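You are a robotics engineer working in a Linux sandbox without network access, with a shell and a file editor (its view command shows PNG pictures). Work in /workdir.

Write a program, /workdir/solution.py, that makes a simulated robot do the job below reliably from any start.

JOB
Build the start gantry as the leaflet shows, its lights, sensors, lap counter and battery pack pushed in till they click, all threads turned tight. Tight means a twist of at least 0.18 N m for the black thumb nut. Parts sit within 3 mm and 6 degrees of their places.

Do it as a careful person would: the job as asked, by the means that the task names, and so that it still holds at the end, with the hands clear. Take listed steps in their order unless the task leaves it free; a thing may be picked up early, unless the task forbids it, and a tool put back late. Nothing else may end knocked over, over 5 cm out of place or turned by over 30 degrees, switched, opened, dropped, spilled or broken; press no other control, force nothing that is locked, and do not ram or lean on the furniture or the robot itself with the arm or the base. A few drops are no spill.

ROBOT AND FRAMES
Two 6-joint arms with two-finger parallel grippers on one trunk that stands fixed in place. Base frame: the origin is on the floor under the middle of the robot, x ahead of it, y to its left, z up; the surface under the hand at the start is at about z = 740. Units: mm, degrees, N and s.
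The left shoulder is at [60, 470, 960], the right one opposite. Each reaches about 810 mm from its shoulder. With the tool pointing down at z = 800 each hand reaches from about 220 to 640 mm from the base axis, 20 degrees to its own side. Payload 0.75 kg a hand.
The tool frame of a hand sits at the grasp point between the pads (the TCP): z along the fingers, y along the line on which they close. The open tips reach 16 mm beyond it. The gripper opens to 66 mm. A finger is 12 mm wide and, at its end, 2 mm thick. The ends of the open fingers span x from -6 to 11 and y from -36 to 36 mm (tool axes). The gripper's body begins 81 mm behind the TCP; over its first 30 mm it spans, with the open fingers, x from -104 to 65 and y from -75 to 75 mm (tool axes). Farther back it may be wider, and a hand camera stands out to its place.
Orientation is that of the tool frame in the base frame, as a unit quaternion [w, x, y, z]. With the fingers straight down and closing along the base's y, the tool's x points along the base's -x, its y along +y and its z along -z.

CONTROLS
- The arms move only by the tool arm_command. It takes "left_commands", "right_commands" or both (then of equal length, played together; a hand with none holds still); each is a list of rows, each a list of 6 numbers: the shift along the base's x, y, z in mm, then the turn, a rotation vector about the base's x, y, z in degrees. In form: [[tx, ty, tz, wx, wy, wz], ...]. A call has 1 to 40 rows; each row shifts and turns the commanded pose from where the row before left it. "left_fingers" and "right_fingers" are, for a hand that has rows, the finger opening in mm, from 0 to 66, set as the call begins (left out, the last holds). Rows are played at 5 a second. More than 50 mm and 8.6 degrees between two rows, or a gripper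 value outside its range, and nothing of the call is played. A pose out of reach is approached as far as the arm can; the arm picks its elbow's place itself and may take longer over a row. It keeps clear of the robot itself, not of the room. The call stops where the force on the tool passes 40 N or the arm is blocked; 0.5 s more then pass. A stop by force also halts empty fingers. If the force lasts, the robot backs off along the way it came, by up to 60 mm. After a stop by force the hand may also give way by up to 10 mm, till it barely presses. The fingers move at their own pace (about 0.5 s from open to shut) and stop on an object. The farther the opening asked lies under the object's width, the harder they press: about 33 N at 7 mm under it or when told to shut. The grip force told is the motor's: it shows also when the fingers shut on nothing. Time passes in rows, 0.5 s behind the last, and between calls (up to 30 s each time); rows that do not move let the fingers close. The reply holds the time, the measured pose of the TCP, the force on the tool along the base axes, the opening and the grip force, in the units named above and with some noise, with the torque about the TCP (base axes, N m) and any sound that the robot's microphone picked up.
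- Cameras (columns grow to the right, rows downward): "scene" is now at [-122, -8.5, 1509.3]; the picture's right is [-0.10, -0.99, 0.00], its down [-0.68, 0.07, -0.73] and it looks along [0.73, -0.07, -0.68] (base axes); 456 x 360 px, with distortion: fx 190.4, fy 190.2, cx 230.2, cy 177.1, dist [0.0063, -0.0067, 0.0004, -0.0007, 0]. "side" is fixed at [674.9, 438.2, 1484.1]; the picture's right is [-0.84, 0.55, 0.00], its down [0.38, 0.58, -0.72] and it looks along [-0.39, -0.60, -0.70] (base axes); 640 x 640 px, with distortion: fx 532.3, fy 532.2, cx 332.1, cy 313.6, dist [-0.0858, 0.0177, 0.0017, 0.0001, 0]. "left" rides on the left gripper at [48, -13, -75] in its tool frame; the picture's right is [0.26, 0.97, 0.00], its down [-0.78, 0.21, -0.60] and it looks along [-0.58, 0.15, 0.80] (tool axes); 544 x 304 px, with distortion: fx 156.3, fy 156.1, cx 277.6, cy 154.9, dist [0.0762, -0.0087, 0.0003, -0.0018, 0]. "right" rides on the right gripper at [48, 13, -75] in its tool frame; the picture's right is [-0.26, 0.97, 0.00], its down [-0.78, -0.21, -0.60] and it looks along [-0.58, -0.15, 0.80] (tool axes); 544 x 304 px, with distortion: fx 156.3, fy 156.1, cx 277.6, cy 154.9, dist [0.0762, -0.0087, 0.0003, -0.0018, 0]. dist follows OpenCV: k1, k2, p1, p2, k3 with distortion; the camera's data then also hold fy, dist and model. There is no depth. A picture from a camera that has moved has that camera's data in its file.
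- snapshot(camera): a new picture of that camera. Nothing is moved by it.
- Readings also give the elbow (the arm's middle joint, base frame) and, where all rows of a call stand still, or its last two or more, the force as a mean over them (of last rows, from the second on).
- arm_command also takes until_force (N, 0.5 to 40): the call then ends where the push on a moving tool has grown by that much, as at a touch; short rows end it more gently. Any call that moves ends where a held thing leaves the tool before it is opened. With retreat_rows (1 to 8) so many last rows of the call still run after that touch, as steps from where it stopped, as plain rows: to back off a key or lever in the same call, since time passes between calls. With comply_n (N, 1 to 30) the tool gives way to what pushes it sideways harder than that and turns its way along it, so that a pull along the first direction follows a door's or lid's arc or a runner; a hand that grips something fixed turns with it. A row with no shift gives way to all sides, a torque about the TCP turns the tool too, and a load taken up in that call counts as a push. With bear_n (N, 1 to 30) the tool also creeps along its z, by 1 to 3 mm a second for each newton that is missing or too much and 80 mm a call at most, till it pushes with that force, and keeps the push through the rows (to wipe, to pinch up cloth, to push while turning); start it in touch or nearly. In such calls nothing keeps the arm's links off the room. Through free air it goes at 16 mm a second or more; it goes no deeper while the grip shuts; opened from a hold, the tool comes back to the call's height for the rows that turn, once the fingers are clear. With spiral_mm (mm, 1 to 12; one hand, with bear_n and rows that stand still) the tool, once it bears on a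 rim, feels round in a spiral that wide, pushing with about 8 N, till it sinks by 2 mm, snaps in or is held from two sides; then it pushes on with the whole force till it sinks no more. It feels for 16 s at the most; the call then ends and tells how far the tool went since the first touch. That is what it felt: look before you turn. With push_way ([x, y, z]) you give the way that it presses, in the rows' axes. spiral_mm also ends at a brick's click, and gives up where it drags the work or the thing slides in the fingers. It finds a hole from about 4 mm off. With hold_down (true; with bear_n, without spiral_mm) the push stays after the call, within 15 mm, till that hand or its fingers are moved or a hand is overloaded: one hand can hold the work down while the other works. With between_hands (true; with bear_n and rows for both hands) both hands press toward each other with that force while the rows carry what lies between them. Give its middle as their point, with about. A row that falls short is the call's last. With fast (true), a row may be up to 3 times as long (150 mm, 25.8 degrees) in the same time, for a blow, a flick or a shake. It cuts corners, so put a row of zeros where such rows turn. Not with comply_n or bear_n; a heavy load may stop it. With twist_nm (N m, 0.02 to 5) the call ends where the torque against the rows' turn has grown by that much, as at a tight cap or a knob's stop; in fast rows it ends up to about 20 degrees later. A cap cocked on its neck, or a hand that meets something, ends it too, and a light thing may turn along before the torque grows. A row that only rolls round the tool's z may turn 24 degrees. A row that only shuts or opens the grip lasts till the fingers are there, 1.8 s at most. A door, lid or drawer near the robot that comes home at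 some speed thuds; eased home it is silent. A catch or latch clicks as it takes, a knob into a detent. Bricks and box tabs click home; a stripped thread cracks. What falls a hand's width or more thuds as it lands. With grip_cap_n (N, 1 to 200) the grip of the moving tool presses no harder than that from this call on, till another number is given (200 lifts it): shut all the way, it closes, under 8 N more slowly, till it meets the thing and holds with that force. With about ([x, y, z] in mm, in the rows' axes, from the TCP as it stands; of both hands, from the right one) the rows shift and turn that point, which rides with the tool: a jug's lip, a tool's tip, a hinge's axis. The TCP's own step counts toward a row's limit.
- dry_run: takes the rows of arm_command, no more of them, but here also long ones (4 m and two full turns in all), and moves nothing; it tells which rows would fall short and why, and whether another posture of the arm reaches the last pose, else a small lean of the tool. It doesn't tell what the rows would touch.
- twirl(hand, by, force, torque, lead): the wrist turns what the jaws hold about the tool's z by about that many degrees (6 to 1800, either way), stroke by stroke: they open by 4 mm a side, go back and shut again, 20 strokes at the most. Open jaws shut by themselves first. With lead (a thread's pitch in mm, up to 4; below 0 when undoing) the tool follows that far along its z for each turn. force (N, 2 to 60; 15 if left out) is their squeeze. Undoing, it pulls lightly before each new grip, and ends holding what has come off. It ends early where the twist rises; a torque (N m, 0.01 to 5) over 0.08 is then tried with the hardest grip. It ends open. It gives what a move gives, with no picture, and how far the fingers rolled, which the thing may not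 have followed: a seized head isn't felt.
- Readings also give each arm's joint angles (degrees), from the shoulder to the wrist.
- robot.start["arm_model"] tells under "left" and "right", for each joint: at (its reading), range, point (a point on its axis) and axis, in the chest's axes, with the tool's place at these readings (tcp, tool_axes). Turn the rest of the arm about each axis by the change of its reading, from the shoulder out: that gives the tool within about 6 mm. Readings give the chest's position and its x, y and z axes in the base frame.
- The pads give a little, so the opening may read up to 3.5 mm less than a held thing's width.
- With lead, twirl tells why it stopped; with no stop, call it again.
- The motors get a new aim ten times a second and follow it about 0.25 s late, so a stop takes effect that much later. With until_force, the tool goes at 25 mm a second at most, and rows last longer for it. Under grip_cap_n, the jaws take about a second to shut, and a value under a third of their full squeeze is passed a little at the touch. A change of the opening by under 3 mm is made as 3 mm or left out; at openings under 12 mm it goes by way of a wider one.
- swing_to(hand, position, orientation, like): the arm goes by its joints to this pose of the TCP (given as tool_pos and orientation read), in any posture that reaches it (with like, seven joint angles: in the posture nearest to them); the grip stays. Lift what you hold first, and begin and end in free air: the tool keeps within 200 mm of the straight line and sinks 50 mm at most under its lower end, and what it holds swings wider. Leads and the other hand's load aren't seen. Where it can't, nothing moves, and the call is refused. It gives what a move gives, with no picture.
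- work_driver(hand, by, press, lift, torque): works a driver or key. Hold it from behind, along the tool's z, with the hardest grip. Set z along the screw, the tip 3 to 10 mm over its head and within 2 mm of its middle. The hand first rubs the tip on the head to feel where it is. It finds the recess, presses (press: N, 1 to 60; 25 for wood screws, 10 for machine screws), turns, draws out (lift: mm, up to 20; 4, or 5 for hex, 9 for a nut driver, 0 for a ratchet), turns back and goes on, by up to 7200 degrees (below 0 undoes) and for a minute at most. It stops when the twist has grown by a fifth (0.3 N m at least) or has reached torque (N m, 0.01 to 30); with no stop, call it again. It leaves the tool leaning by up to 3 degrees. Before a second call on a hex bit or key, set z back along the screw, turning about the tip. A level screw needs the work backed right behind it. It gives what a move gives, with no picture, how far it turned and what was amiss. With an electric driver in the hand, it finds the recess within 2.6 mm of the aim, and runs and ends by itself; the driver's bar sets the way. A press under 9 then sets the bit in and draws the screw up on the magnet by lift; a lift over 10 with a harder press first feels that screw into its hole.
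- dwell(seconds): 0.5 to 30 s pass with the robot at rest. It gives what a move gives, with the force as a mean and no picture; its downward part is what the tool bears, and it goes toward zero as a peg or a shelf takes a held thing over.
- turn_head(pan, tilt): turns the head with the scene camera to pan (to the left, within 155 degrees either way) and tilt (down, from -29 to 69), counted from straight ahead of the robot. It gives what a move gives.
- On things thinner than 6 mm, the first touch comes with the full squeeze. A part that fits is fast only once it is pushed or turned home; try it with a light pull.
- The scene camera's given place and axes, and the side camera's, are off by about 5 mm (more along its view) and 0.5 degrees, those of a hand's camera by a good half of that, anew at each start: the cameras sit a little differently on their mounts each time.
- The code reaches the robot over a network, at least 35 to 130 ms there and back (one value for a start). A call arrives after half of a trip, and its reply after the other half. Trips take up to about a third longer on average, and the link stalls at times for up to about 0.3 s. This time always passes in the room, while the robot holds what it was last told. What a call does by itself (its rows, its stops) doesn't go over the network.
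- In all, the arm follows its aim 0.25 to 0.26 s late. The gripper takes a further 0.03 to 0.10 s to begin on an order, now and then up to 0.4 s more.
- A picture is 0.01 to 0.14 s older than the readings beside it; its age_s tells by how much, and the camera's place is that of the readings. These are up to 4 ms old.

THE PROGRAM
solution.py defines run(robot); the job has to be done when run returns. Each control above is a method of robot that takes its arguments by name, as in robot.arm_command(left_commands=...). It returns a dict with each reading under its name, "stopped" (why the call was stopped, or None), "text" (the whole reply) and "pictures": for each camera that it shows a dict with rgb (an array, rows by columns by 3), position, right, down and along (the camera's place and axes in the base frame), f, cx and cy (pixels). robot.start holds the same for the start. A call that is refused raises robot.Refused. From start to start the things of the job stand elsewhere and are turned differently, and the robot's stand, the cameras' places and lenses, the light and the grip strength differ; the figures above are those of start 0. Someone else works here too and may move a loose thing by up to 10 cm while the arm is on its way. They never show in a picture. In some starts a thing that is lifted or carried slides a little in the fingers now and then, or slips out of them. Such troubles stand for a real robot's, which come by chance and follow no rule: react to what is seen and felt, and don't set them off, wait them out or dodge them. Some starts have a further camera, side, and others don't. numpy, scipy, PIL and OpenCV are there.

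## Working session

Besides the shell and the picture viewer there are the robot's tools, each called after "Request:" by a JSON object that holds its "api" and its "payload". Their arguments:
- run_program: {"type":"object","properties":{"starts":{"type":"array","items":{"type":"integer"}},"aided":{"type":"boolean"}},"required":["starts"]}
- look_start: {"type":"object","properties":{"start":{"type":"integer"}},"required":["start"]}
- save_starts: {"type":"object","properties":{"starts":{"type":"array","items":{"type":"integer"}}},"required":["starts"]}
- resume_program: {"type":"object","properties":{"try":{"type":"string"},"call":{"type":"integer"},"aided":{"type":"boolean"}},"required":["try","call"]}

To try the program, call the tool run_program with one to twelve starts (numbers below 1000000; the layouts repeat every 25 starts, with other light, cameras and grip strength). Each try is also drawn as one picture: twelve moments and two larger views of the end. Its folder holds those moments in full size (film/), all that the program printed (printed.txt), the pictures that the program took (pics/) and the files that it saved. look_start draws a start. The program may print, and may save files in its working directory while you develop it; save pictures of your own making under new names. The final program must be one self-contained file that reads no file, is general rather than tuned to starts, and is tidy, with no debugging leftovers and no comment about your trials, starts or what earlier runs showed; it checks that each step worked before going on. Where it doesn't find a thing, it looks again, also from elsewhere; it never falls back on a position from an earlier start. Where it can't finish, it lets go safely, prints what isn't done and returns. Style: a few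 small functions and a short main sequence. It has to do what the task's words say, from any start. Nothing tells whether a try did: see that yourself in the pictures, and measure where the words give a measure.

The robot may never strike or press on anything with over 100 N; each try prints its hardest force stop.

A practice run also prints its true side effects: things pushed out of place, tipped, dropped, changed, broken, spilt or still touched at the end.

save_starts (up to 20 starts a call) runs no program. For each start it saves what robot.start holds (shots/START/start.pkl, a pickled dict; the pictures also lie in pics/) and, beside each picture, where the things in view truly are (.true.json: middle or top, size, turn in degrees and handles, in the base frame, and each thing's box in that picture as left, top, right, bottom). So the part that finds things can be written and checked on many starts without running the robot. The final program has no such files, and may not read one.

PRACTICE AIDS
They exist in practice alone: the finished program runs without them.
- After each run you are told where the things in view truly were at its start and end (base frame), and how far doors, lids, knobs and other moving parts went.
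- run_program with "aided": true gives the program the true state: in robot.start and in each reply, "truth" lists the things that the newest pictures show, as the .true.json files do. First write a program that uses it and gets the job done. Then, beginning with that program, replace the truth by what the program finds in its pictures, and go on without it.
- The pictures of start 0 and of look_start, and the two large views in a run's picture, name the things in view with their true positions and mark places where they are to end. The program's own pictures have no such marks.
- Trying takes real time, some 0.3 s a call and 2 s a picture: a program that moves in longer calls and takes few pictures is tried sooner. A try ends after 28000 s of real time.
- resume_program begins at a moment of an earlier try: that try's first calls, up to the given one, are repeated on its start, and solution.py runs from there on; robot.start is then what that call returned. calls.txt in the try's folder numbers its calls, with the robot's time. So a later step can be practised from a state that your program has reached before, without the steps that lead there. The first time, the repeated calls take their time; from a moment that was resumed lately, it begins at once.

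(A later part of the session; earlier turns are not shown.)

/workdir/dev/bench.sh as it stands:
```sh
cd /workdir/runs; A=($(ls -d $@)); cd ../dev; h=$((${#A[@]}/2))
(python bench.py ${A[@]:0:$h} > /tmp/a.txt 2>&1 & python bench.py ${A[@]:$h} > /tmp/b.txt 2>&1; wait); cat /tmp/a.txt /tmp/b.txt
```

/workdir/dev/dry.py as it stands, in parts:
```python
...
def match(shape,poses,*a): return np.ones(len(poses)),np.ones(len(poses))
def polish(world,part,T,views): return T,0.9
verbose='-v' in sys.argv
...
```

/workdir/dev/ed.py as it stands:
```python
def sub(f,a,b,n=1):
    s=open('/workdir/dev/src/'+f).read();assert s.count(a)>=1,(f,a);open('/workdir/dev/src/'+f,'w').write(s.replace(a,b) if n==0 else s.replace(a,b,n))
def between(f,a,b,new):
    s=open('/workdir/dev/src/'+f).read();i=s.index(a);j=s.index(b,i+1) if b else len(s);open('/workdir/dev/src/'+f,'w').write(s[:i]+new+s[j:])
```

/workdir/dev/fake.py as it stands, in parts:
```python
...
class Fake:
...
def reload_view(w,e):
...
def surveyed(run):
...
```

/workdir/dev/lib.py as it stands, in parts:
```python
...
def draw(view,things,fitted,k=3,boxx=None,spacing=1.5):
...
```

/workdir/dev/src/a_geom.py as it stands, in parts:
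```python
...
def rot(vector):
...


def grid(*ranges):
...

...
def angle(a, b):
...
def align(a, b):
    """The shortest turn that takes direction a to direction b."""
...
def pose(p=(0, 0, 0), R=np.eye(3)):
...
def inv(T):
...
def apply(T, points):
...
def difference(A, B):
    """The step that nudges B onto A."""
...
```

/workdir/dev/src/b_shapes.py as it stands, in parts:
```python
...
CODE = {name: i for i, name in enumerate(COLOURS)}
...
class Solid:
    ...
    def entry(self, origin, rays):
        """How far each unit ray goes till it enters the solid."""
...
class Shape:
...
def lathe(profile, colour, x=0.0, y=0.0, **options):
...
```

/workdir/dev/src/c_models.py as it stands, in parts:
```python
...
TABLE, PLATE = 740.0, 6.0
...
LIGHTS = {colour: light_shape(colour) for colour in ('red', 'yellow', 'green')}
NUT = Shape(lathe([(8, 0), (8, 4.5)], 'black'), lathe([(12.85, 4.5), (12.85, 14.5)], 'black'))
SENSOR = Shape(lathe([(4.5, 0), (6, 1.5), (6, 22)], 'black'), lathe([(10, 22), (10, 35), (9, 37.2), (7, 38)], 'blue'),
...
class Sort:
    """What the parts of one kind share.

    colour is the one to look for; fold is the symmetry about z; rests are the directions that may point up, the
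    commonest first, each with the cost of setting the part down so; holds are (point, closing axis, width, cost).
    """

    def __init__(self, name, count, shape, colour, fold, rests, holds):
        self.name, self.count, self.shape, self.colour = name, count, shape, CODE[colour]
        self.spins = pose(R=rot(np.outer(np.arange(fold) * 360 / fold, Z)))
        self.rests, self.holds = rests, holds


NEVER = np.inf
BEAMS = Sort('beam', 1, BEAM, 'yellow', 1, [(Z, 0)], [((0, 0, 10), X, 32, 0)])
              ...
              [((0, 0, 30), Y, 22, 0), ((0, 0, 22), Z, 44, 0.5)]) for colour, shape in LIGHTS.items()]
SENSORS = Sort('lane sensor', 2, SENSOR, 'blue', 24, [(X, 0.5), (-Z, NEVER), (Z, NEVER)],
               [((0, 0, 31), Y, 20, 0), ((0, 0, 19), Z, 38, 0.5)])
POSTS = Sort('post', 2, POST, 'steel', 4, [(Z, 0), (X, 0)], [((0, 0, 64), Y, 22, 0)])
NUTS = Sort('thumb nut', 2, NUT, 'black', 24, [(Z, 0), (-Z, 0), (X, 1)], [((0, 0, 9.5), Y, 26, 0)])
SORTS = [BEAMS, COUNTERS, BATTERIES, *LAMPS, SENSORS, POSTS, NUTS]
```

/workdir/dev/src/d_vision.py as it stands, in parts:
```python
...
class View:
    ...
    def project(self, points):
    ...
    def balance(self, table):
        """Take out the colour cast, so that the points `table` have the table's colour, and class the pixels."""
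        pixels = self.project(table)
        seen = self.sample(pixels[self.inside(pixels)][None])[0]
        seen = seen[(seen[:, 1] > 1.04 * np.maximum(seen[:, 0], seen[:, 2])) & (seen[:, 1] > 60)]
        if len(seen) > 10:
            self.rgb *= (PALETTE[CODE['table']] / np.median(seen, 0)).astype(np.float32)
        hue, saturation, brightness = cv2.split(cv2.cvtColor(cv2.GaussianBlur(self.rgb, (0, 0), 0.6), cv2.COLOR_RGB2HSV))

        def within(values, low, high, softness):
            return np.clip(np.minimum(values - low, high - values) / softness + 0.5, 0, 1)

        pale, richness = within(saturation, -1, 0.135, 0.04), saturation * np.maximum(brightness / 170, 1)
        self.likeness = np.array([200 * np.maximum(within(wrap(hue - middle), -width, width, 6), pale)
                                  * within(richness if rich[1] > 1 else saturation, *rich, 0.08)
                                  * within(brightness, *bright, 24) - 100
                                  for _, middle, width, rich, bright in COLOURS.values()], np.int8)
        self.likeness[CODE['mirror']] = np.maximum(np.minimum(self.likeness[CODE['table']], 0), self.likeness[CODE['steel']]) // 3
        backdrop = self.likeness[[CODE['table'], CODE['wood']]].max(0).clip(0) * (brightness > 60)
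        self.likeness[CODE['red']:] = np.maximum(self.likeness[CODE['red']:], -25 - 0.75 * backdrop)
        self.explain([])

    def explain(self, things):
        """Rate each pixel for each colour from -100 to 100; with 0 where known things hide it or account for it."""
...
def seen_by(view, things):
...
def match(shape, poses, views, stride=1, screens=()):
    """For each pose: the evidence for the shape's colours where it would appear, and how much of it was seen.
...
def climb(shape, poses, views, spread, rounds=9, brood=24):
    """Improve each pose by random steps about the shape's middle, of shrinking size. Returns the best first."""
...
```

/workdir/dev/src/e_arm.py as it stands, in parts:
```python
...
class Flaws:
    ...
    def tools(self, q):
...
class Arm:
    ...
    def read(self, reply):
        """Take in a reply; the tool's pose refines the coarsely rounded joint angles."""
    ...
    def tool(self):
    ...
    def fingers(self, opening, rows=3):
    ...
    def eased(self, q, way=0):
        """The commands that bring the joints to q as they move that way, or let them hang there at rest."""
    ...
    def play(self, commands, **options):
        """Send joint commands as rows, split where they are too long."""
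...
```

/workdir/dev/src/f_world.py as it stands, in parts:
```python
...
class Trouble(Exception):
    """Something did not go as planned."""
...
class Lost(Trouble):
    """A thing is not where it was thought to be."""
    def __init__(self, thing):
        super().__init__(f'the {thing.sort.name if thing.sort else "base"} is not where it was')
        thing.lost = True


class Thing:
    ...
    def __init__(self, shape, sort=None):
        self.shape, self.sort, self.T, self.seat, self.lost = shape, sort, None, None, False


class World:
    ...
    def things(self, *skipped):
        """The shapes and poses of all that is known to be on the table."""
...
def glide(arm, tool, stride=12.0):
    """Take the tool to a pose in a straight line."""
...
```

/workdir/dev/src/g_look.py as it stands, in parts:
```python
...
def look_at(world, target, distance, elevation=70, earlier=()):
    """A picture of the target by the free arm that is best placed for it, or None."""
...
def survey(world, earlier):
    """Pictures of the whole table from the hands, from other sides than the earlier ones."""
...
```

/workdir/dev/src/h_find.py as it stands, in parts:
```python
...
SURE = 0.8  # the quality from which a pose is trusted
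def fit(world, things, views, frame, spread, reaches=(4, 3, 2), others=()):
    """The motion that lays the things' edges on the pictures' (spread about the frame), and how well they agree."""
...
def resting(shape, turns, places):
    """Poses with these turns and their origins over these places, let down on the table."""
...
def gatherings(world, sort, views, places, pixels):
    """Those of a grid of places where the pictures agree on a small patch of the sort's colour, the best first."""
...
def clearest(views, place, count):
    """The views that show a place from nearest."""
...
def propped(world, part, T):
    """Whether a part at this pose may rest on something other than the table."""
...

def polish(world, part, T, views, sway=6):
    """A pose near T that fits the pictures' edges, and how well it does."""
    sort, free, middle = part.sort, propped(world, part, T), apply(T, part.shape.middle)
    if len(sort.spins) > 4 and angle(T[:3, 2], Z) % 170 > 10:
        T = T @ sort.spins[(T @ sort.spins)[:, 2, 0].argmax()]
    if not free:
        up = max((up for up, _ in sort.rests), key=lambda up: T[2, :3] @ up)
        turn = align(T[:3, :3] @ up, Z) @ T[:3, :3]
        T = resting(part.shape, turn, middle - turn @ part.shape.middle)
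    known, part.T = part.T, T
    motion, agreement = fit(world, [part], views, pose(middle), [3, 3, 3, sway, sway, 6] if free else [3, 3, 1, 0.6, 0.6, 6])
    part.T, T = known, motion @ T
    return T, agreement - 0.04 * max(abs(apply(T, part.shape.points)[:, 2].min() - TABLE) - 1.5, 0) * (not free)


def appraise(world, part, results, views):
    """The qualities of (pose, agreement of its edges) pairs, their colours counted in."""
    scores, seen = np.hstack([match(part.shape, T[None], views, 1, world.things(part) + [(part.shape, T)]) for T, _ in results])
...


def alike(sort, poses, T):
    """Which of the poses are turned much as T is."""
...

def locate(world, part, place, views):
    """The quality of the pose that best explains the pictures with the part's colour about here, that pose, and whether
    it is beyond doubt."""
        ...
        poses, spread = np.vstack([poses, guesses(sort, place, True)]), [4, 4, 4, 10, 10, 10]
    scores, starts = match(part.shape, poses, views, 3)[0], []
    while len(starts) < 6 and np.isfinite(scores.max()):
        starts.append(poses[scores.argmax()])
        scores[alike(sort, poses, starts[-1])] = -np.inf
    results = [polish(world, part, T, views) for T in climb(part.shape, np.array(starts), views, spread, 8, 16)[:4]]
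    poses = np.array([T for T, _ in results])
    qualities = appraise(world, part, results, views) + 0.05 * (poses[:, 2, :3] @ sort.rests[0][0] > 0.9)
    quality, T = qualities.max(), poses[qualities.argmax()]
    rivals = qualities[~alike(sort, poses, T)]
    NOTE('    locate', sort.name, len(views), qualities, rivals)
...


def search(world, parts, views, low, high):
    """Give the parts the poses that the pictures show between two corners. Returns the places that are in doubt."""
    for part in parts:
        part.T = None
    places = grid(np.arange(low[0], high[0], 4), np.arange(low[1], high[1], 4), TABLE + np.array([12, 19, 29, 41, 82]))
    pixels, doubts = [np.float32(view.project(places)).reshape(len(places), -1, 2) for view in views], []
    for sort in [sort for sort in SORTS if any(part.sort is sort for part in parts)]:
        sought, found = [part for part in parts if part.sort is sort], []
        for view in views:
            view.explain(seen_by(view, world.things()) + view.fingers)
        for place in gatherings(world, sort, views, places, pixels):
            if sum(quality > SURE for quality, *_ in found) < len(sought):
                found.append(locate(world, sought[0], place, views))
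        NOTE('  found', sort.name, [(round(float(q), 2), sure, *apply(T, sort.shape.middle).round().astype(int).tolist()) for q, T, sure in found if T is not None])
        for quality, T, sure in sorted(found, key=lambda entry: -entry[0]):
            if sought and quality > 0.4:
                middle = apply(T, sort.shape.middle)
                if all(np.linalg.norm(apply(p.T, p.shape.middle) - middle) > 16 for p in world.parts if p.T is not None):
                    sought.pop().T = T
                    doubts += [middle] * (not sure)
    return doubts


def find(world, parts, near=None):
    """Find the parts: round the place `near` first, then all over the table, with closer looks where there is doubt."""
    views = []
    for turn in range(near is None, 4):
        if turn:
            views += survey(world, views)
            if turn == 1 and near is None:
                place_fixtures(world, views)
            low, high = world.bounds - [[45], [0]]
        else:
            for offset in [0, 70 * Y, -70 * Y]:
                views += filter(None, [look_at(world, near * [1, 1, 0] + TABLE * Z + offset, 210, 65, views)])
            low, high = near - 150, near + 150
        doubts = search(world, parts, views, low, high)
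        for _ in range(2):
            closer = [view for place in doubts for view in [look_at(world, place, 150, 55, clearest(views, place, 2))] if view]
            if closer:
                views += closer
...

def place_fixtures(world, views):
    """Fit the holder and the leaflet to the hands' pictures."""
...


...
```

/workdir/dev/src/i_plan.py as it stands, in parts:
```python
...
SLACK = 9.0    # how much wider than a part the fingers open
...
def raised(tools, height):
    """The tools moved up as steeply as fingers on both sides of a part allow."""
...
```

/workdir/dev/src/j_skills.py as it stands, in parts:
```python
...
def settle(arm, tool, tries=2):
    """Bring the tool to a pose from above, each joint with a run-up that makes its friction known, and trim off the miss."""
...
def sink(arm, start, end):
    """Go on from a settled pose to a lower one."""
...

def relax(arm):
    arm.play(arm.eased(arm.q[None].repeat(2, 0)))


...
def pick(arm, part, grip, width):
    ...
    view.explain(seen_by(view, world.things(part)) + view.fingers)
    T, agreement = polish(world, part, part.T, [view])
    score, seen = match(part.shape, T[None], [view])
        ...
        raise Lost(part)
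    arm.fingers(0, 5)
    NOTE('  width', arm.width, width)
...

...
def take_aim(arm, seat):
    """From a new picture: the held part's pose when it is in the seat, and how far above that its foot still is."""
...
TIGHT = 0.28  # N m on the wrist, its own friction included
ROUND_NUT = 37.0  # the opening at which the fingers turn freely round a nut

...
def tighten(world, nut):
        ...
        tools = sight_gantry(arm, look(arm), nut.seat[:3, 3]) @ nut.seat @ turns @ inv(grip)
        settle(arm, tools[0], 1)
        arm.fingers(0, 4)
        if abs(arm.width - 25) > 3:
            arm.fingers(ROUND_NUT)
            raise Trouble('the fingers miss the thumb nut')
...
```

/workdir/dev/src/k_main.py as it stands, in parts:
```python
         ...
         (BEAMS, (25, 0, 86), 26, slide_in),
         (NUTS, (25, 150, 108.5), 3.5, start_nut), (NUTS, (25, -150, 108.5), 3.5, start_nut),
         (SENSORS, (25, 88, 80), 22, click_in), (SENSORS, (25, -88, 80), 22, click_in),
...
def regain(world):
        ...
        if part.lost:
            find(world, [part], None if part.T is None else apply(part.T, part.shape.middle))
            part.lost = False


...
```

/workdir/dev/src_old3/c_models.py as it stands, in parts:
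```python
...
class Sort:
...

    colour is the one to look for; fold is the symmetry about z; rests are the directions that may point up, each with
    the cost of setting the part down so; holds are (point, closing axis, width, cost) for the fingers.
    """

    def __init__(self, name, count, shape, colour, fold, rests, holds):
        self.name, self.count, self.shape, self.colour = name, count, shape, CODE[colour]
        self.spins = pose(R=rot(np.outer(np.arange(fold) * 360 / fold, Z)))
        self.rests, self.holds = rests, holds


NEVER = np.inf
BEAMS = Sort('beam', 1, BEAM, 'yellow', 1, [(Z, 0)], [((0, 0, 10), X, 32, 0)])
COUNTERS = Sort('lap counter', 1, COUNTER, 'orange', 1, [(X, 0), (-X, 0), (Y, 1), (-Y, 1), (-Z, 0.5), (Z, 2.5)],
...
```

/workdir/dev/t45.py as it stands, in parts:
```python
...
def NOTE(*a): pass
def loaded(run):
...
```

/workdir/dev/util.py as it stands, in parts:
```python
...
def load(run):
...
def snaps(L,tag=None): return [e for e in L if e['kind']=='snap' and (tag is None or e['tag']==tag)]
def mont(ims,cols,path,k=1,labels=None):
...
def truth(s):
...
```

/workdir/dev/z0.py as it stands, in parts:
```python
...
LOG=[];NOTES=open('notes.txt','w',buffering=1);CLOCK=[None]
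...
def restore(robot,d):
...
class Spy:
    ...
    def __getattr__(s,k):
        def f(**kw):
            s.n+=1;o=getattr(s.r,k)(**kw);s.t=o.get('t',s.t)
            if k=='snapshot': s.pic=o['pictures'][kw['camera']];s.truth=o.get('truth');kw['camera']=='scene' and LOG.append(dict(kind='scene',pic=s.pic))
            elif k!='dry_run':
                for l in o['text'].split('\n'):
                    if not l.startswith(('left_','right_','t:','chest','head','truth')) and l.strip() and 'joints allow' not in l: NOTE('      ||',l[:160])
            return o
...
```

```bash
cd /workdir/dev; python - <<'E'
from ed import *
between('h_find.py','def polish','def appraise','''def polish(world, part, T, views, sway=6):
    """A pose near T that fits the pictures' edges, and how well it does."""
    sort, middle, known, results = part.sort, apply(T, part.shape.middle), part.T, []
    if len(sort.spins) > 4 and angle(T[:3, 2], Z) % 170 > 10:
        T = T @ sort.spins[(T @ sort.spins)[:, 2, 0].argmax()]
    ups = np.array([T[:3, :3] @ up for up, _ in sort.rests])
    turns = [align(up, Z) @ T[:3, :3] for up in ups if up[2] > ups[:, 2].max() - 0.04]
    free = propped(world, part, T)
    for part.T in [T] if free else [resting(part.shape, turn, middle - turn @ part.shape.middle) for turn in turns]:
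        motion, agreement = fit(world, [part], views, pose(middle), [3, 3, 3, sway, sway, 6] if free else [3, 3, 1, 0.6, 0.6, 6])
        afloat = abs(apply(motion @ part.T, part.shape.points)[:, 2].min() - TABLE)
        results.append((motion @ part.T, agreement - 0.04 * max(afloat - 1.5, 0) * (not free)))
    part.T = known
    return max(results, key=lambda result: result[1])


''')
between('h_find.py',"    qualities = appraise(world, part, results, views)","def search",'''    qualities = appraise(world, part, results, views) - sort.habit * (poses[:, 2, :3] @ sort.rests[0][0] < 0.9)
    quality, T = qualities.max(), poses[qualities.argmax()]
    rivals = qualities[~alike(sort, poses, T)]
    NOTE('    locate', sort.name, len(views), qualities, rivals)
    clear = (rivals < quality - 2.2 / part.shape.radius).all() and len(views) > 1 + 2 * propped(world, part, T)
    return quality, T, clear and quality > SURE


''')
between('h_find.py',"def search","def place_fixtures",'''def search(world, parts, views, low, high):
    """Give the parts the poses that the pictures show between two corners. Returns those missing or in doubt."""
    for part in parts:
        part.T, part.quality = None, 0
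    places = grid(np.arange(low[0], high[0], 4), np.arange(low[1], high[1], 4), TABLE + np.array([12, 19, 29, 41, 82]))
    pixels, doubtful = [np.float32(view.project(places)).reshape(len(places), -1, 2) for view in views], []
    for sort in [sort for sort in SORTS if any(part.sort is sort for part in parts)]:
        sought, found = [part for part in parts if part.sort is sort], []
        for view in views:
            view.explain(seen_by(view, world.things()) + view.fingers)
        for place in gatherings(world, sort, views, places, pixels):
            if sum(quality > SURE for quality, *_ in found) < len(sought):
                found.append(locate(world, sought[0], place, views))
        NOTE('  found', sort.name, [(round(float(q), 2), int(sure), *apply(T, sort.shape.middle).round().astype(int).tolist()) for q, T, sure in found if T is not None])
        for quality, T, sure in sorted(found, key=lambda entry: -entry[0]):
            if sought and quality > 0.4 and all(np.linalg.norm(part.middle - apply(T, sort.shape.middle)) > 16
                                                for part in world.parts if part.T is not None):
                part = sought.pop()
                part.T, part.quality = T, quality
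                doubtful += [part] * (not sure)
        doubtful += sought
    return doubtful


def find(world, parts, near=None):
    """Find the parts: round the place `near` first, then all over the table, with closer looks where there is doubt."""
    views = []
    for turn in range(near is None, 4):
        if turn:
            views += survey(world, views)
            if turn == 1 and near is None:
                place_fixtures(world, views)
            low, high = world.bounds - [[45], [0]]
        else:
            for offset in [0, 70 * Y, -70 * Y]:
                views += filter(None, [look_at(world, near * [1, 1, 0] + TABLE * Z + offset, 210, 65, views)])
            low, high = near - 150, near + 150
        parts = search(world, parts, views, low, high)
        for _ in range(3):
            places = [part.middle for part in parts if part.T is not None]
            closer = list(filter(None, [look_at(world, place, 150, 50, clearest(views, place, 3)) for place in places]))
            if closer:
                views += closer
                parts = search(world, parts, views, low, high)
        parts = [part for part in parts if part.quality < (0.7 if turn < 2 else 0.4)]
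        if not parts:
            return
    raise Trouble('not found: ' + ', '.join(part.sort.name for part in parts))


''')
sub('f_world.py','''        self.shape, self.sort, self.T, self.seat, self.lost = shape, sort, None, None, False
''','''        self.shape, self.sort, self.T, self.seat = shape, sort, None, None
        self.quality, self.lost, self.losses = 0, False, 0

    @property
    def middle(self):
        return apply(self.T, self.shape.middle)
''')
sub('f_world.py',"        thing.lost = True\n","        thing.lost, thing.losses = True, thing.losses + 1\n")
sub('k_main.py',"None if part.T is None else apply(part.T, part.shape.middle))","None if part.T is None else part.middle)")
sub('k_main.py',"(NUTS, (25, 150, 108.5), 3.5, start_nut), (NUTS, (25, -150, 108.5), 3.5, start_nut)","(NUTS, (25, 150, 108.5), 3.5, start_nut), (NUTS, (25, -150, 108.5), 3.5, start_nut)")
between('c_models.py',"    colour is the one to look for;","NEVER =",'''    colour is the one to look for; fold is the symmetry about z; rests are the directions that may point up, each with
    the cost of setting the part down so; the first of them is likelier by `habit`; holds are (point, closing axis,
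    width, cost) for the fingers.
    """

    def __init__(self, name, count, shape, colour, fold, rests, holds, habit=0.04):
        self.name, self.count, self.shape, self.colour = name, count, shape, CODE[colour]
        self.spins = pose(R=rot(np.outer(np.arange(fold) * 360 / fold, Z)))
        self.rests, self.holds, self.habit = rests, holds, habit


''')
sub('c_models.py',"[((0, 0, 9.5), Y, 26, 0)])","[((0, 0, 9.5), Y, 26, 0)], habit=0.22)")
sub('c_models.py',"[(X, 0.5), (-Z, NEVER), (Z, NEVER)]","[(X, 0.5), (rot(-11 * Y) @ X, NEVER), (-Z, NEVER), (Z, NEVER)]")
# skills
sub('j_skills.py',"    arm.play(arm.eased(arm.q[None].repeat(2, 0)))","    arm.play(arm.eased(arm.q[None].repeat(2, 0)) + arm.trim)")
between('j_skills.py',"    T, agreement = polish(world, part, part.T, [view])","    arm.fingers(0, 5)",'''    T, agreement = polish(world, part, part.T, [view], 2.5)
    quality = appraise(world, part, [(T, agreement)], [view])[0]
    T = min(T @ sort.spins, key=lambda spun: np.abs(spun - part.T)[:3, :3].sum())
    NOTE('pick', sort.name, arm.name, 'lean', angle((T @ inv(grip))[:3, 2], -Z), agreement, quality, difference(T @ pose(part.shape.middle), part.T @ pose(part.shape.middle)))
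    if quality < max(0.65 - 0.12 * part.losses, 0.25):
        raise Lost(part)
    part.T, tool = T, T @ inv(grip)
    world.failures.append(tool)
    arm.fingers(width + SLACK, 1)
    settle(arm, raised(tool, 24))
    for height in (12, 0):
        sink(arm, raised(tool, height + 12), raised(tool, height))
        NOTE('  miss', difference(raised(tool, height), arm.tool))
        if np.linalg.norm(difference(raised(tool, height), arm.tool)[:3]) > 6.5:
            raise Lost(part)
''')
sub('j_skills.py','''        relax(arm)
        goal, gap = take_aim(arm, seat)
        if not clicking''','''        if clicking:
            relax(arm)
        goal, gap = take_aim(arm, seat)
        if not clicking''')
sub('j_skills.py',"ROUND_NUT = 37.0 ","ROUND_NUT = 41.0 ")
sub('j_skills.py','''        settle(arm, tools[0], 1)
        arm.fingers(0, 4)
        if abs(arm.width - 25) > 3:
''','''        glide(arm, tools[0], 3)
        NOTE('    down', difference(tools[0], arm.tool))
        if arm.tool[2, 3] < tools[0, 2, 3] + 6:
            arm.fingers(0, 4)
        if abs(arm.width - 25) > 3:
''')
E
python - <<'E'
exec(open("/workdir/dev/src/a_geom.py").read())
print(rot(4*Y)@X, rot(-11*Y)@X)
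E
cat > t50.py <<'E'
"""pick qualities"""
exec(open("t45.py").read().split("if __name__")[0])
for run in sys.argv[1:]:
    n=int(run.split('start')[1]);out=[]
    for e in snaps(load(run)):
        if e['tag']=='pick':
            w=restore(Fake(n%25),e['state']);v=reload_view(w,e);a=w.arms[e['cam']=='right'];a.q=e['q']
            p=min([p for p in w.parts if p.seat is None and p.T is not None],key=lambda p:np.linalg.norm(p.middle-a.tool[:3,3]+45*Z))
            v.explain(seen_by(v,w.things(p))+v.fingers);T,ag=polish(w,p,p.T,[v],2.5);out.append('%s %.2f'%(p.sort.name[:3],appraise(w,p,[(T,ag)],[v])[0]))
    print(run[4:],' '.join(out))
E
python t50.py $(cd ../runs; ls -d 023*)
```

```text
[ 0.99756405  0.         -0.06975647] [0.98162718 0.         0.190809  ]
start126 pos 1.23 pos 1.08 pos 1.32 bea 1.41 thu 1.30 thu 1.35 thu 1.26 lan 1.17 lan 1.00 lan 1.28 lan 1.24 red 1.22 yel 1.27 gre 1.22 gre 1.23 lap 0.93 lap 0.83 lap 0.94 lap 0.94 lap 1.00
start127 pos 1.27 pos 1.09 pos 1.31 bea 1.42 thu 1.32 thu 1.31 thu 1.34 lan 1.08 lan 0.94 lan 1.28 red 1.19 yel 1.29 gre -0.49 gre 1.21 lap 1.21 lap 1.26 bat 1.26 bat 0.99
start130 pos 0.98 pos 1.03 pos 1.30 bea 1.40 thu 1.32
start131 pos 1.20 pos 1.35 pos 1.36 bea 1.42 thu 1.36
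start133 pos 1.28 pos 1.07 bea 1.32 thu 1.34
start134 pos 1.29 pos 0.98 pos 1.21 bea 1.41 thu 1.32
start135 pos 1.17 pos 1.04 pos 1.32 bea 1.39 thu 1.33 thu 0.79
start136 pos 1.19 pos 0.87 bea 1.42 thu 1.28
start137 pos 1.21 pos 1.07 pos 1.19 bea 1.42 thu 1.29 thu -0.47 thu 1.32 thu 1.30 lan 1.20 lan 1.20 red 1.16 yel 1.30 gre 1.22 lap 1.23 lap 1.16 lap 1.18 lap 1.16 lap 1.12 lap 1.17 lap 1.18 lap 1.18
start138 pos 1.29 pos 1.31 bea 1.43 thu 1.34 thu 1.34 thu 1.36 lan 1.20 lan 1.21 red 1.34 yel 1.31 gre 0.96 lap 1.34 lap 1.26 bat 1.24 bat 1.22
```

```bash
cd /workdir/dev; sed -i 's/^def polish(world,part,T,views): return T,0.9/def polish(world,part,T,views,s=0): return T,0.9\ndef appraise(*a): return [1.0]/' dry.py
python - <<'E'
s=open('/workdir/dev/z0.py').read()
s=s.replace("s.n+=1;o=getattr(s.r,k)(**kw);s.t=o.get('t',s.t)","s.n+=1;o=getattr(s.r,k)(**kw);s.t=o.get('t',s.t)\n            if s.t>TMAX: raise RuntimeError('time cap')")
s=s.replace("LOG=[];","TMAX=2700;LOG=[];").replace("and 'joints allow' not in l","and 'joints allow' not in l and 'stops so far' not in l")
open('/workdir/dev/z0.py','w').write(s)
E
(python dry.py 104 > /tmp/d.txt 2>&1 &  python bench.py 019_start101 019_start107 023_start130 023_start131 023_start136 019_start105; wait); cat /tmp/d.txt
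```

```text
start101 16 cpu 24 bea: 1.08/1.03 lap: 0.85?/0.84 x[ 1. -0.  0.] bat: 1.16 red: 1.09 yel: 1.06 gre: 1.09 lan: 1.17 1.03 pos: 1.24 1.22 thu: 1.05 [0.48] [0.49] [0.52] 0.53?!!874
start107 12 cpu 22 bea: 1.39/1.34 lap: 1.11 bat: 1.22 red: 1.01 yel: 1.04 gre: 1.19 lan: 1.19 1.27 pos: 1.25 1.14 thu: 0.69?!!5!!tilt180(0) 1.11 [0.64] [0.54] [0.58] [0.55] [0.53] [0.58]
start130 15 cpu 19 bea: 1.18/1.12 lap: 0.94?/0.86!!8!!tilt21(0) x[-0.9 -0.  -0.4] bat: 1.15 red: 1.13 yel: 1.01 gre: 1.24 lan: 1.27 1.19!!tilt79(90) pos: 1.21 0.94 thu: 1.13 0.97
start131 16 cpu 24 bea: 1.20/1.15 lap: 1.14 bat: 1.30 red: 1.14 yel: 1.17 gre: 1.17 lan: 1.27 1.17 pos: 1.24 1.24 thu: 1.17 0.80?!!4!!tilt180(0) [0.42] [0.68] [0.43] [0.53]
start136 16 cpu 23 bea: 1.09/1.03 lap: 1.26? bat: 1.28 red: 1.15 yel: 1.18 gre: 1.10 lan: 1.23 0.89 pos: 1.14 1.15 thu: 0.87 [0.55] 0.67?/0.64!!7!!tilt90(0) [0.58] [0.52] [0.50]
start105 15 cpu 17 bea: 0.99/0.95 lap: 0.90/0.83 x[ 1. -0. -0.] bat: 1.23 red: 1.21 yel: 1.14 gre: 1.09 lan: 1.31 1.29 pos: 1.02 1.20 thu: 1.19 1.00
p 0.3 None; pick post left lean 14.7; p 0.2 None; 
p 3.6 [339, 23, 740]; pick post left lean 15.8; p 3.5 [339, 23, 740]; p 0.3 None; pick post right lean 15.0; p 0.1 None; 
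p 1.3 None; pick beam right lean 15.1; p 0.1 None; 
p 1.1 None; pick thumb nut left lean 15.1; p 0.2 None;   first stroke 15; tighten left 0.0 38; 
p 5.7 [291, 35, 740]; pick thumb nut left lean 15.0; p 3.5 [291, 35, 740]; p 1.2 None; pick thumb nut right lean 15.0; p 0.1 None;   first stroke 38; tighten right 0.0 38; 
p 3.3 None; pick lane sensor right lean 29.9; p 1.3 None; 
p 3.5 None; pick lane sensor right lean 29.9; p 1.2 None; 
p 9.0 [313, -109, 753]; pick red light right lean 10.9; p 6.9 [313, -109, 753]; p 3.1 None; pick red light right lean 19.0; p 1.9 None; 
p 2.9 None; pick yellow light right lean 33.9; p 1.2 None; 
p 0.3 None; pick green light right lean 7.2; p 0.1 None; 
p 10.5 [315, -1, 740]; pick lap counter right lean 29.4; p 8.6 [315, -1, 740]; p 0.6 None; pick lap counter left lean 0.0; p 0.3 None; 
p 8.3 [274, -92, 749]; pick battery pack right lean 15.0; p 6.9 [274, -92, 749]; p 3.7 None; pick battery pack right lean 45.0; p 0.6 None; 
104 t 1434 calls 592 cpu 77
```

```bash
cd /workdir/dev; cat > t51.py <<'E'
exec(open("t45.py").read().split("if __name__")[0])
_polish=polish
def polish(world,part,T,views):
    T2,a=_polish(world,part,T,views);sc,seen=match(part.shape,T2[None],views)
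    print('    z',T2[:3,2].round(2),apply(T,part.shape.middle).round(),apply(T2,part.shape.middle).round(),'agree %.2f score %.0f seen %.0f'%(a,sc[0],seen[0]));return T2,a
ims=[]
for a in sys.argv[1:]:
    run,x,y=a.split(':');w,views,n=surveyed(run) if run[:3]=='019' else loaded(run)
    if run[:3]=='019': place_fixtures(w,views)
    b=[t for t in util.truth(n%25) if t['name']=='start line base'][0]['centre'];M=w.base.T@inv(pose([b[0],b[1],740]))
    p=w.parts[-1];w.parts[-2].T=p.T=None
    for t in util.truth(n%25):
      if 'nut' in t['name']:
        mid=apply(M,t['centre']);print(run,mid.round())
        for v in views: v.explain(seen_by(v,w.things())+v.fingers)
        q,T,s=locate(w,p,mid+5*Z,views);print('  ->',q,s);p.T=resting(NUT,np.eye(3),mid)
        for v in clearest(views,mid,4):
            u,vv=v.project(mid);r=int(156*(p.shape.radius+15)/np.linalg.norm(mid-v.camera[:3,3]));sc=seen_by(v,[(p.shape,p.T)]+w.things(p))+v.fingers
            ims.append(cv2.resize(draw(v,sc,[0],100/r,(u-r,vv-r,u+r,vv+r),2),(240,240)))
        ims+=[ims[-1]*0]*(-len(ims)%4);p.T=None
mont(ims,8,'../v/a.png')
E
python t51.py 019_start101:0:0 019_start107:0:0 023_start131:0:0 023_start136:0:0
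```

```text
019_start101 [396. 316. 747.]
    z [-0. -0.  1.] [396. 316. 747.] [395. 317. 747.] agree 0.84 score 277 seen 705
    z [-0.65 -0.76  0.  ] [397. 316. 753.] [398. 319. 751.] agree 0.45 score 236 seen 518
    z [0.58 0.82 0.  ] [395. 315. 753.] [393. 313. 752.] agree 0.43 score 246 seen 495
    z [ 0.  0. -1.] [398. 316. 747.] [395. 317. 751.] agree 0.71 score 242 seen 718
  -> 1.0201346696597977 True
019_start101 [269. 295. 747.]
    z [-0.79 -0.61  0.  ] [270. 296. 753.] [272. 299. 753.] agree 0.49 score 6 seen 97
    z [-0.06 -1.    0.  ] [267. 299. 753.] [268. 301. 753.] agree 0.45 score 20 seen 94
    z [0.34 0.94 0.  ] [268. 299. 753.] [269. 300. 753.] agree 0.33 score 13 seen 99
    z [0.97 0.23 0.  ] [268. 298. 753.] [263. 295. 753.] agree 0.45 score -3 seen 102
  -> 0.30540518205176503 False
019_start107 [327. 134. 747.]
    z [ 0.09 -1.   -0.  ] [328. 135. 753.] [327. 138. 751.] agree 0.50 score 299 seen 619
    z [-0.55 -0.83  0.  ] [328. 135. 753.] [329. 137. 751.] agree 0.42 score 291 seen 622
    z [-0.  0. -1.] [329. 136. 747.] [328. 135. 751.] agree 0.77 score 257 seen 833
    z [0.27 0.96 0.  ] [327. 132. 753.] [326. 131. 752.] agree 0.56 score 281 seen 612
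  -> 0.6884790510461922 False
019_start107 [340. 232. 747.]
    z [ 0.  0. -1.] [340. 234. 747.] [340. 233. 751.] agree 0.83 score 354 seen 817
    z [-0. -0.  1.] [340. 232. 747.] [340. 233. 747.] agree 0.93 score 335 seen 808
    z [-0.92  0.39  0.  ] [341. 232. 753.] [343. 231. 751.] agree 0.51 score 330 seen 628
    z [-1.   0.1  0. ] [340. 232. 753.] [342. 232. 751.] agree 0.46 score 371 seen 633
  -> 1.122273644169598 True
023_start131 [379. 185. 747.]
    z [-0. -0.  1.] [380. 186. 747.] [379. 185. 748.] agree 0.89 score 441 seen 759
    z [-0.  0. -1.] [380. 183. 747.] [379. 185. 752.] agree 0.75 score 426 seen 785
    z [-0.21 -0.98 -0.  ] [381. 188. 753.] [380. 188. 751.] agree 0.58 score 398 seen 621
    z [-0.4  -0.92 -0.  ] [381. 188. 753.] [381. 188. 751.] agree 0.56 score 394 seen 593
  -> 1.1598077225678405 True
023_start131 [340. 276. 747.]
    z [-0.77  0.64  0.  ] [342. 276. 753.] [344. 273. 751.] agree 0.60 score 213 seen 433
    z [-0.2   0.98 -0.  ] [340. 275. 753.] [341. 272. 751.] agree 0.55 score 220 seen 423
    z [ 0. -0. -1.] [342. 276. 747.] [341. 276. 751.] agree 0.81 score 216 seen 499
    z [0. 0. 1.] [341. 275. 747.] [341. 276. 748.] agree 0.89 score 219 seen 508
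  -> 1.0857608269114303 True
023_start136 [287. 182. 747.]
    z [ 0.92 -0.4  -0.  ] [283. 184. 753.] [282. 183. 753.] agree 0.52 score 93 seen 130
    z [-0.9   0.43  0.  ] [285. 182. 753.] [287. 180. 753.] agree 0.47 score 82 seen 116
    z [0.53 0.85 0.  ] [286. 182. 753.] [283. 179. 753.] agree 0.55 score 64 seen 129
    z [-0.73 -0.69 -0.  ] [287. 184. 753.] [287. 184. 753.] agree 0.49 score 95 seen 121
  -> 0.5927358377666152 False
023_start136 [471. 189. 747.]
    z [-0.  0. -1.] [470. 190. 747.] [470. 190. 750.] agree 0.57 score 435 seen 783
    z [ 0. -0.  1.] [470. 189. 747.] [470. 190. 747.] agree 0.62 score 387 seen 757
    z [ 0.12 -0.99 -0.  ] [470. 190. 753.] [469. 191. 752.] agree 0.39 score 385 seen 619
    z [ 0.08  1.   -0.  ] [469. 188. 753.] [469. 186. 751.] agree 0.46 score 356 seen 641
  -> 0.8550737897726947 True
```

View /workdir/v/a.png

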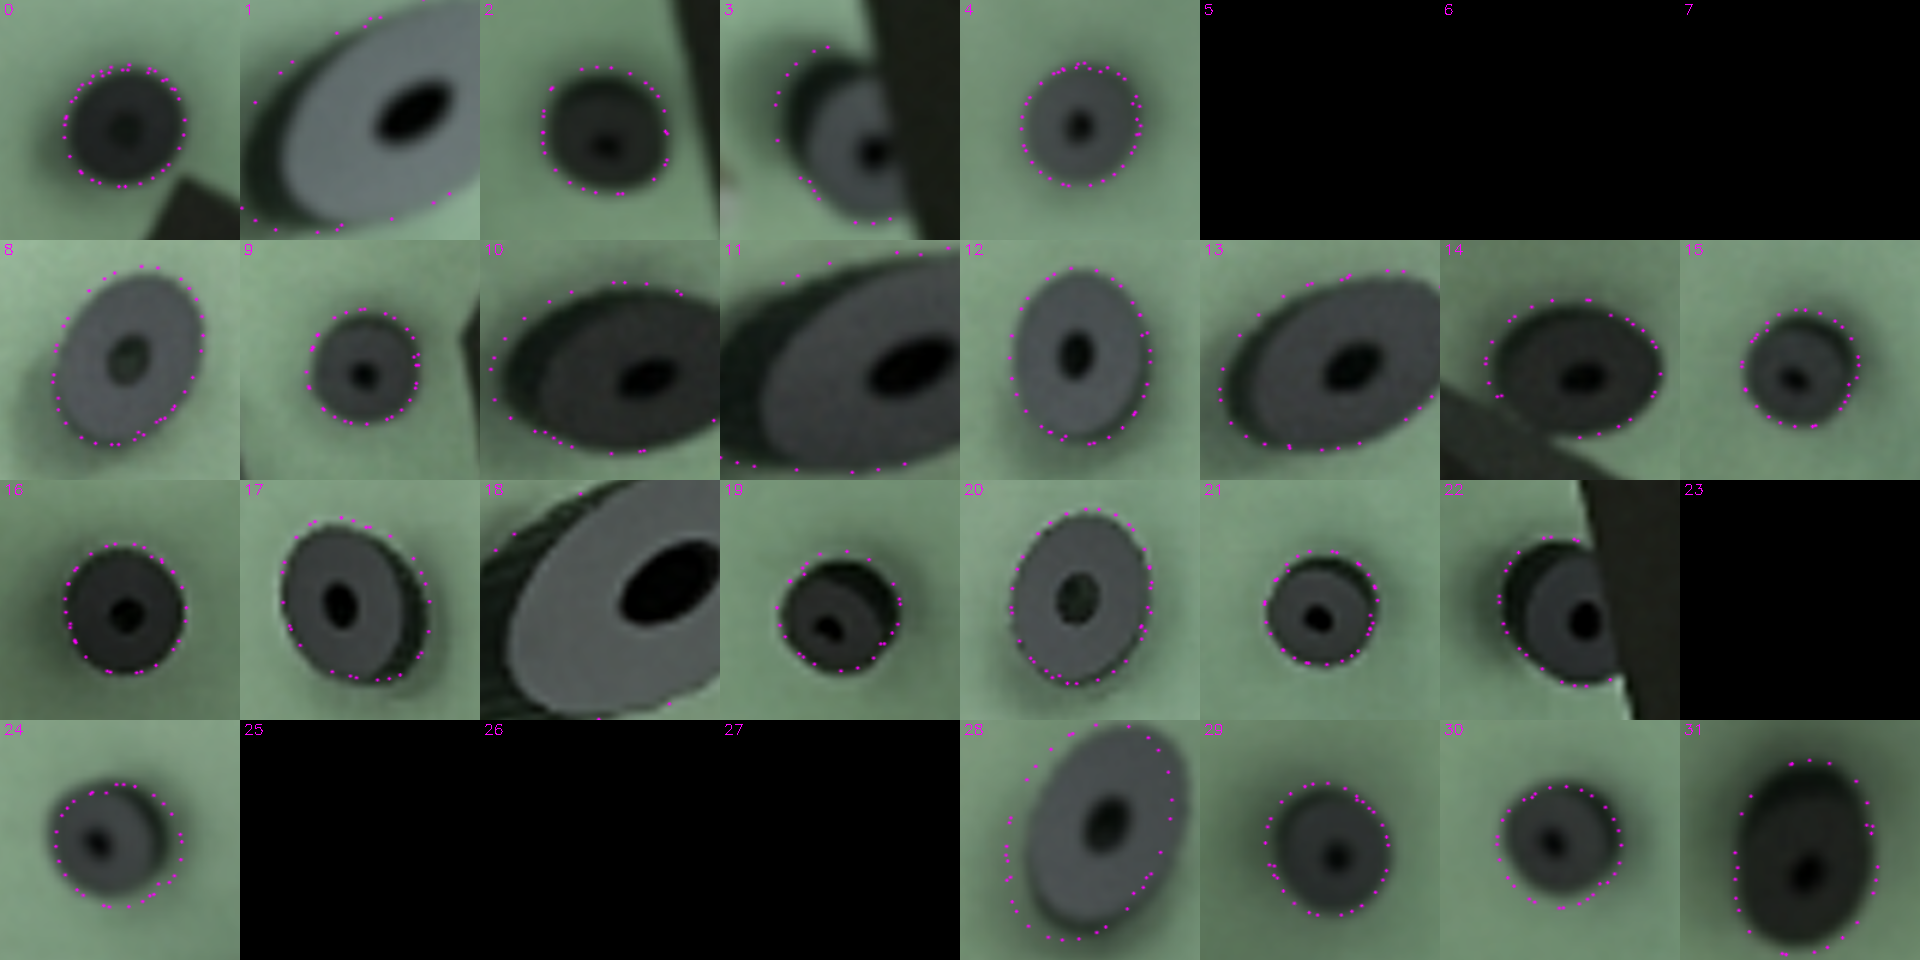

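```bash
cd /workdir/dev; python - <<'E'
from ed import *
sub('b_shapes.py',"               pit=","               coal=((40, 42, 41), 0, 200, (-1, 2), (-99, 130)),\n               pit=")
sub('c_models.py',"NUT = Shape(lathe([(8, 0), (8, 4.5)], 'black'), lathe([(12.85, 4.5), (12.85, 14.5)], 'black'))","NUT = Shape(lathe([(8, 0), (8, 4.5)], 'coal'), lathe([(12.85, 4.5), (12.85, 14.5)], 'coal'))")
sub('c_models.py',"NUT, 'black', 24","NUT, 'coal', 24")
sub('d_vision.py',"        backdrop = self.likeness","        self.likeness[CODE['coal']] = np.minimum(self.likeness[CODE['coal']], 200 * within(saturation * brightness, -9, 14, 5) - 100)\n        backdrop = self.likeness")
between('h_find.py',"    scores, starts = match(part.shape, poses, views, 3)[0], []","    quality, T = qualities.max()",'''    scores, starts = match(part.shape, poses, views, 3)[0], []
    scores -= 2 * scores.max() * oddness(sort, poses)
    while len(starts) < 5 and np.isfinite(scores.max()):
        starts.append(poses[scores.argmax()])
        scores[alike(sort, poses, starts[-1])] = -np.inf
    results = [polish(world, part, T, views) for T in climb(part.shape, np.array(starts), views, spread, 8, 16)]
    poses = np.array([T for T, _ in results])
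    qualities = appraise(world, part, results, views) - oddness(sort, poses)
''')
sub('h_find.py',"def locate(",'''def oddness(sort, poses):
    return sort.habit * (poses[:, 2, :3] @ sort.rests[0][0] < 0.9)


def locate(''')
E
bash bench.sh 023_* 019_* | sed -E 's/ bea:.* lap:/ lap:/'
```

```text
start100 15 cpu 20 lap: 1.29 bat: 1.06 red: 1.24 yel: 1.15 gre: 1.03 lan: 1.25 1.11!!tilt79(90) pos: 1.02 1.16 thu: 1.31 1.32
start101 16 cpu 20 lap: 0.86?/0.85 x[-1.  0. -0.] bat: 1.16 red: 1.10 yel: 1.07 gre: 1.09 lan: 1.16 1.02 pos: 1.23 1.22 thu: 1.23 1.18?
start102 15 cpu 18 lap: 0.96?/0.92 x[-1.  -0.1 -0. ] bat: MISSING red: 1.22 yel: 1.18 gre: 1.17 lan: 1.15 1.24 pos: 1.19 1.25 thu: 1.34 1.20
start103 15 cpu 20 lap: 1.01!!12 bat: 0.95 red: 1.14 yel: 1.24 gre: 1.14 lan: 1.29 1.06!!tilt4(0) pos: 1.05 1.01 thu: 1.14 1.15
start104 15 cpu 19 lap: 1.21 bat: 1.24 red: 1.14 yel: 1.17 gre: 1.06?!!tilt10(6) lan: 1.22 1.18 pos: 1.18 1.14 thu: 1.18 1.31
start105 15 cpu 17 lap: 0.89/0.78 x[ 1.  0. -0.] bat: 1.23 red: 1.20 yel: 1.12 gre: 1.12 lan: 1.30 1.28 pos: 1.04 1.21 thu: 1.16 1.19
start107 12 cpu 16 lap: 1.11 bat: 1.21 red: 0.98 yel: 1.03 gre: 1.18 lan: 1.21 1.28 pos: 1.25 1.14 thu: 1.31 1.36
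start109 15 cpu 21 lap: 1.32 bat: 1.24? red: 1.22 yel: 1.23 gre: 1.21 lan: 1.34 1.24!!tilt86(90) pos: 1.25 1.27 thu: 1.32 1.36
start111 16 cpu 24 lap: [0.64 ok!] 1.09?!!tilt85(90) bat: 1.30 red: 1.23 yel: 1.17 gre: 1.18 lan: 1.26 0.99!!4!!tilt79(90) pos: 1.09 1.15 thu: 1.25 1.26
start112 16 cpu 26 lap: 0.86/0.73 x[ 0.9 -0.   0.4] bat: 1.29 red: 1.28 yel: 1.30 gre: 1.27 lan: 1.34 1.27 pos: 1.16 1.23 thu: 1.27 1.30
start113 15 cpu 22 lap: 1.15 bat: 1.02 red: 1.18 yel: 1.19 gre: 0.86?!!tilt10(32) lan: 1.13 1.19 pos: 1.31 1.25 thu: 1.35 1.37
start116 16 cpu 27 lap: 1.15 bat: 1.22 red: 1.17 yel: 1.20 gre: 0.99 lan: 1.30 1.30? pos: 1.14 1.22 thu: 1.37 1.37
start126 37 cpu 30 lap: 1.00 x[ 1.  0. -0.] bat: 0.96 red: 1.18!!4 yel: 1.18 gre: 1.14 lan: 1.24 1.07!!4 pos: 1.20 1.17 thu: 1.09 1.15
start127 34 cpu 31 lap: 1.06 x[-1.  -0.1 -0. ] bat: 1.19 red: 1.24 yel: 1.25 gre: 1.12 lan: 1.25 1.28 pos: 1.19 1.19 thu: 1.21 1.30
start130 15 cpu 17 lap: 0.96?/0.88!!8!!tilt23(0) x[-0.9 -0.  -0.4] bat: 1.16 red: 1.14 yel: 1.03 gre: 1.24 lan: 1.26 1.18!!tilt79(90) pos: 1.22 0.94 thu: 1.19 1.08
start131 16 cpu 20 lap: 1.10 bat: 1.30 red: 1.14 yel: 1.17 gre: 1.18 lan: 1.28 1.16 pos: 1.25 1.24 thu: 1.32 1.31
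start133 16 cpu 21 lap: 1.30 bat: 1.28 red: 1.28 yel: 1.30 gre: 1.23 lan: 1.31 1.28 pos: 1.18 1.00 thu: 1.37 1.31
start134 15 cpu 23 lap: 1.18 bat: 1.21 red: 1.13 yel: 1.14 gre: 1.16 lan: 1.22 1.28 pos: 1.16 1.10 thu: 1.31 1.34
start135 17 cpu 25 lap: 1.13!!tilt96(90) bat: 1.27 red: 1.14 yel: 1.25 gre: 1.20 lan: 1.34 1.26 pos: 1.12 0.91!!4 thu: 1.30 0.89
start136 16 cpu 22 lap: 1.30? bat: 1.28 red: 1.18 yel: 1.17 gre: 1.09 lan: 1.26 0.90 pos: 1.15 1.18 thu: 1.00 [0.40] [0.60] 1.10?
start137 36 cpu 31 lap: 1.00 x[0.9 0.  0.4] bat: 1.33 red: 1.26 yel: 1.35 gre: 1.28 lan: 1.25 1.20 pos: 1.25 1.16 thu: 1.28 1.25
start138 16 cpu 17 lap: 1.12 bat: 1.29 red: 1.14 yel: 1.26 gre: 0.95?!!tilt11(32) lan: 1.21 1.25 pos: 1.25 1.14? thu: 1.37 1.32
```

```bash
cd /workdir/dev; python - <<'E'
from ed import *
between('h_find.py',"    while len(starts) < 5 and","    quality, T = qualities.max()",'''    while len(starts) < 5 and np.isfinite(scores.max()):
        starts.append(poses[scores.argmax()])
        scores[alike(sort, poses, starts[-1])] = -np.inf
    results = [polish(world, part, T, views) for T in climb(part.shape, np.array(starts), views, spread, 8, 16)]
    best = results[appraise(world, part, results, views).argmax()][0]
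    results += [polish(world, part, T, views) for T in flips(sort, best)]
    poses = np.array([T for T, _ in results])
    qualities = appraise(world, part, results, views) - oddness(sort, poses)
''')
sub('h_find.py',"def locate(",'''def flips(sort, T):
    """The poses in which a part would show much the same patch of its colour as at T."""
    patch = sort.shape.dots[sort.shape.colours == sort.colour]
    centre, axes = pose((patch.min(0) + patch.max(0)) / 2), [Z] if sort is BEAMS else [X, Y, Z] if len(sort.spins) == 1 else [X]
    return T @ centre @ pose(R=rot(180 * np.array(axes))) @ inv(centre)


def locate(''')
E
sed -i "s/out.append('%s %.2f'%(p.sort.name\[:3\],appraise(w,p,\[(T,ag)\],\[v\])\[0\]))/out.append('%s %.2f(%.0f)'%(p.sort.name[:3],appraise(w,p,[(T,ag)],[v])[0],angle(T[:3,2],Z)))/" t50.py
(python t50.py 023_start126 023_start127 023_start137 023_start138 022_start100 022_start101 022_start103 022_start104 > /tmp/d.txt &  python bench.py 019_start103 019_start101 019_start102 023_start130 019_start113 023_start137; wait); cat /tmp/d.txt
```

```text
start103 15 cpu 24 bea: 0.89/0.82 lap: 1.14 bat: 0.95 red: 1.14 yel: 1.21 gre: 1.14 lan: 1.27 1.06!!tilt4(0) pos: 1.05 1.01 thu: 1.14 1.14
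start101 16 cpu 23 bea: 1.08/1.03 lap: 0.86?/0.85 x[-1.  0. -0.] bat: 1.16 red: 1.10 yel: 1.07 gre: 1.09 lan: 1.16 1.02 pos: 1.23 1.22 thu: 1.23 1.18?
start102 15 cpu 20 bea: 1.19/1.15 lap: 0.96?/0.92 x[-1.  -0.1 -0. ] bat: MISSING red: 1.22 yel: 1.18 gre: 1.17 lan: 1.15 1.24 pos: 1.19 1.25 thu: 1.34 1.20
start130 15 cpu 20 bea: 1.17/1.12 lap: 0.96?/0.90!!8!!tilt23(0) x[-0.9 -0.  -0.4] bat: 1.16 red: 1.12 yel: 1.03 gre: 1.24 lan: 1.25 1.18!!tilt79(90) pos: 1.22 0.94 thu: 1.19 1.08
start113 15 cpu 24 bea: 1.07/1.03 lap: 1.15 bat: 1.02 red: 1.18 yel: 1.19 gre: 0.83?!!tilt10(32) lan: 1.13 1.19 pos: 1.31 1.25 thu: 1.35 1.37
start137 36 cpu 34 bea: 1.12/1.09 lap: 1.00 x[0.9 0.  0.4] bat: 1.33 red: 1.26 yel: 1.35 gre: 1.26 lan: 1.25 1.20 pos: 1.25 1.16 thu: 1.28 1.25
start126 pos 1.23(0) pos 1.08(0) pos 1.32(0) bea 1.41(0) thu 1.30(0) thu 1.35(0) thu 1.26(0) lan 1.17(90) lan 1.00(88) lan 1.28(90) lan 1.24(89) red 1.22(94) yel 1.27(94) gre 1.22(94) gre 1.23(94) lap 0.93(7) lap 0.83(3) lap 0.94(6) lap 0.94(6) lap 1.00(7)
start127 pos 1.27(0) pos 1.09(0) pos 1.31(0) bea 1.42(0) thu 1.35(0) thu 1.32(0) thu 1.35(0) lan 1.08(90) lan 0.94(90) lan 1.28(90) red 1.19(94) yel 1.29(94) gre -0.49(94) gre 1.21(94) lap 1.21(0) lap 1.26(1) bat 1.26(90) bat 0.99(90)
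start137 pos 1.21(0) pos 1.07(0) pos 1.19(1) bea 1.42(0) thu 1.30(0) thu -0.45(0) thu 1.32(0) thu 1.31(0) lan 1.20(90) lan 1.20(90) red 1.16(94) yel 1.30(94) gre 1.22(94) lap 1.23(23) lap 1.16(23) lap 1.18(23) lap 1.16(23) lap 1.12(23) lap 1.17(23) lap 1.18(24) lap 1.18(23)
start138 pos 1.29(0) pos 1.31(0) bea 1.43(0) thu 1.34(0) thu 1.35(0) thu 1.35(0) lan 1.20(89) lan 1.21(90) red 1.34(94) yel 1.31(94) gre 0.96(8) lap 1.34(90) lap 1.26(1) bat 1.24(90) bat 1.22(90)
start100 pos 1.29(0) pos 1.21(0) pos 1.27(0) bea 1.40(0) thu 1.30(0) thu 1.25(0) lan 1.21(90) lan 1.24(90) red 1.11(94) yel 1.22(94) gre 1.23(94) lap 1.37(92) lap 1.24(2) bat 1.21(90) bat 0.79(91)
start101 pos 1.23(0) pos 1.30(0) pos 1.33(0) bea 1.41(0) thu 1.35(0) thu 1.25(0)
start103 pos 1.30(0) pos 1.06(0) pos 1.26(0) bea 1.24(0) thu 1.24(0) thu 1.25(0) thu 1.31(0) lan 1.10(3) lan 1.14(90) red 1.21(94) yel 1.23(94) gre 1.27(94) lap 1.28(90) lap 1.29(90) bat 1.38(90)
start104 pos 1.33(0) pos 1.34(0) pos 1.19(0) bea 1.36(0) thu 1.34(0) thu 1.36(0) thu 1.25(0) lan 1.24(90) lan 1.15(90) red 1.16(94) yel 1.30(94) gre 1.19(6) lap 1.25(90) lap 1.25(0) bat 1.25(90) bat 1.24(89)
```

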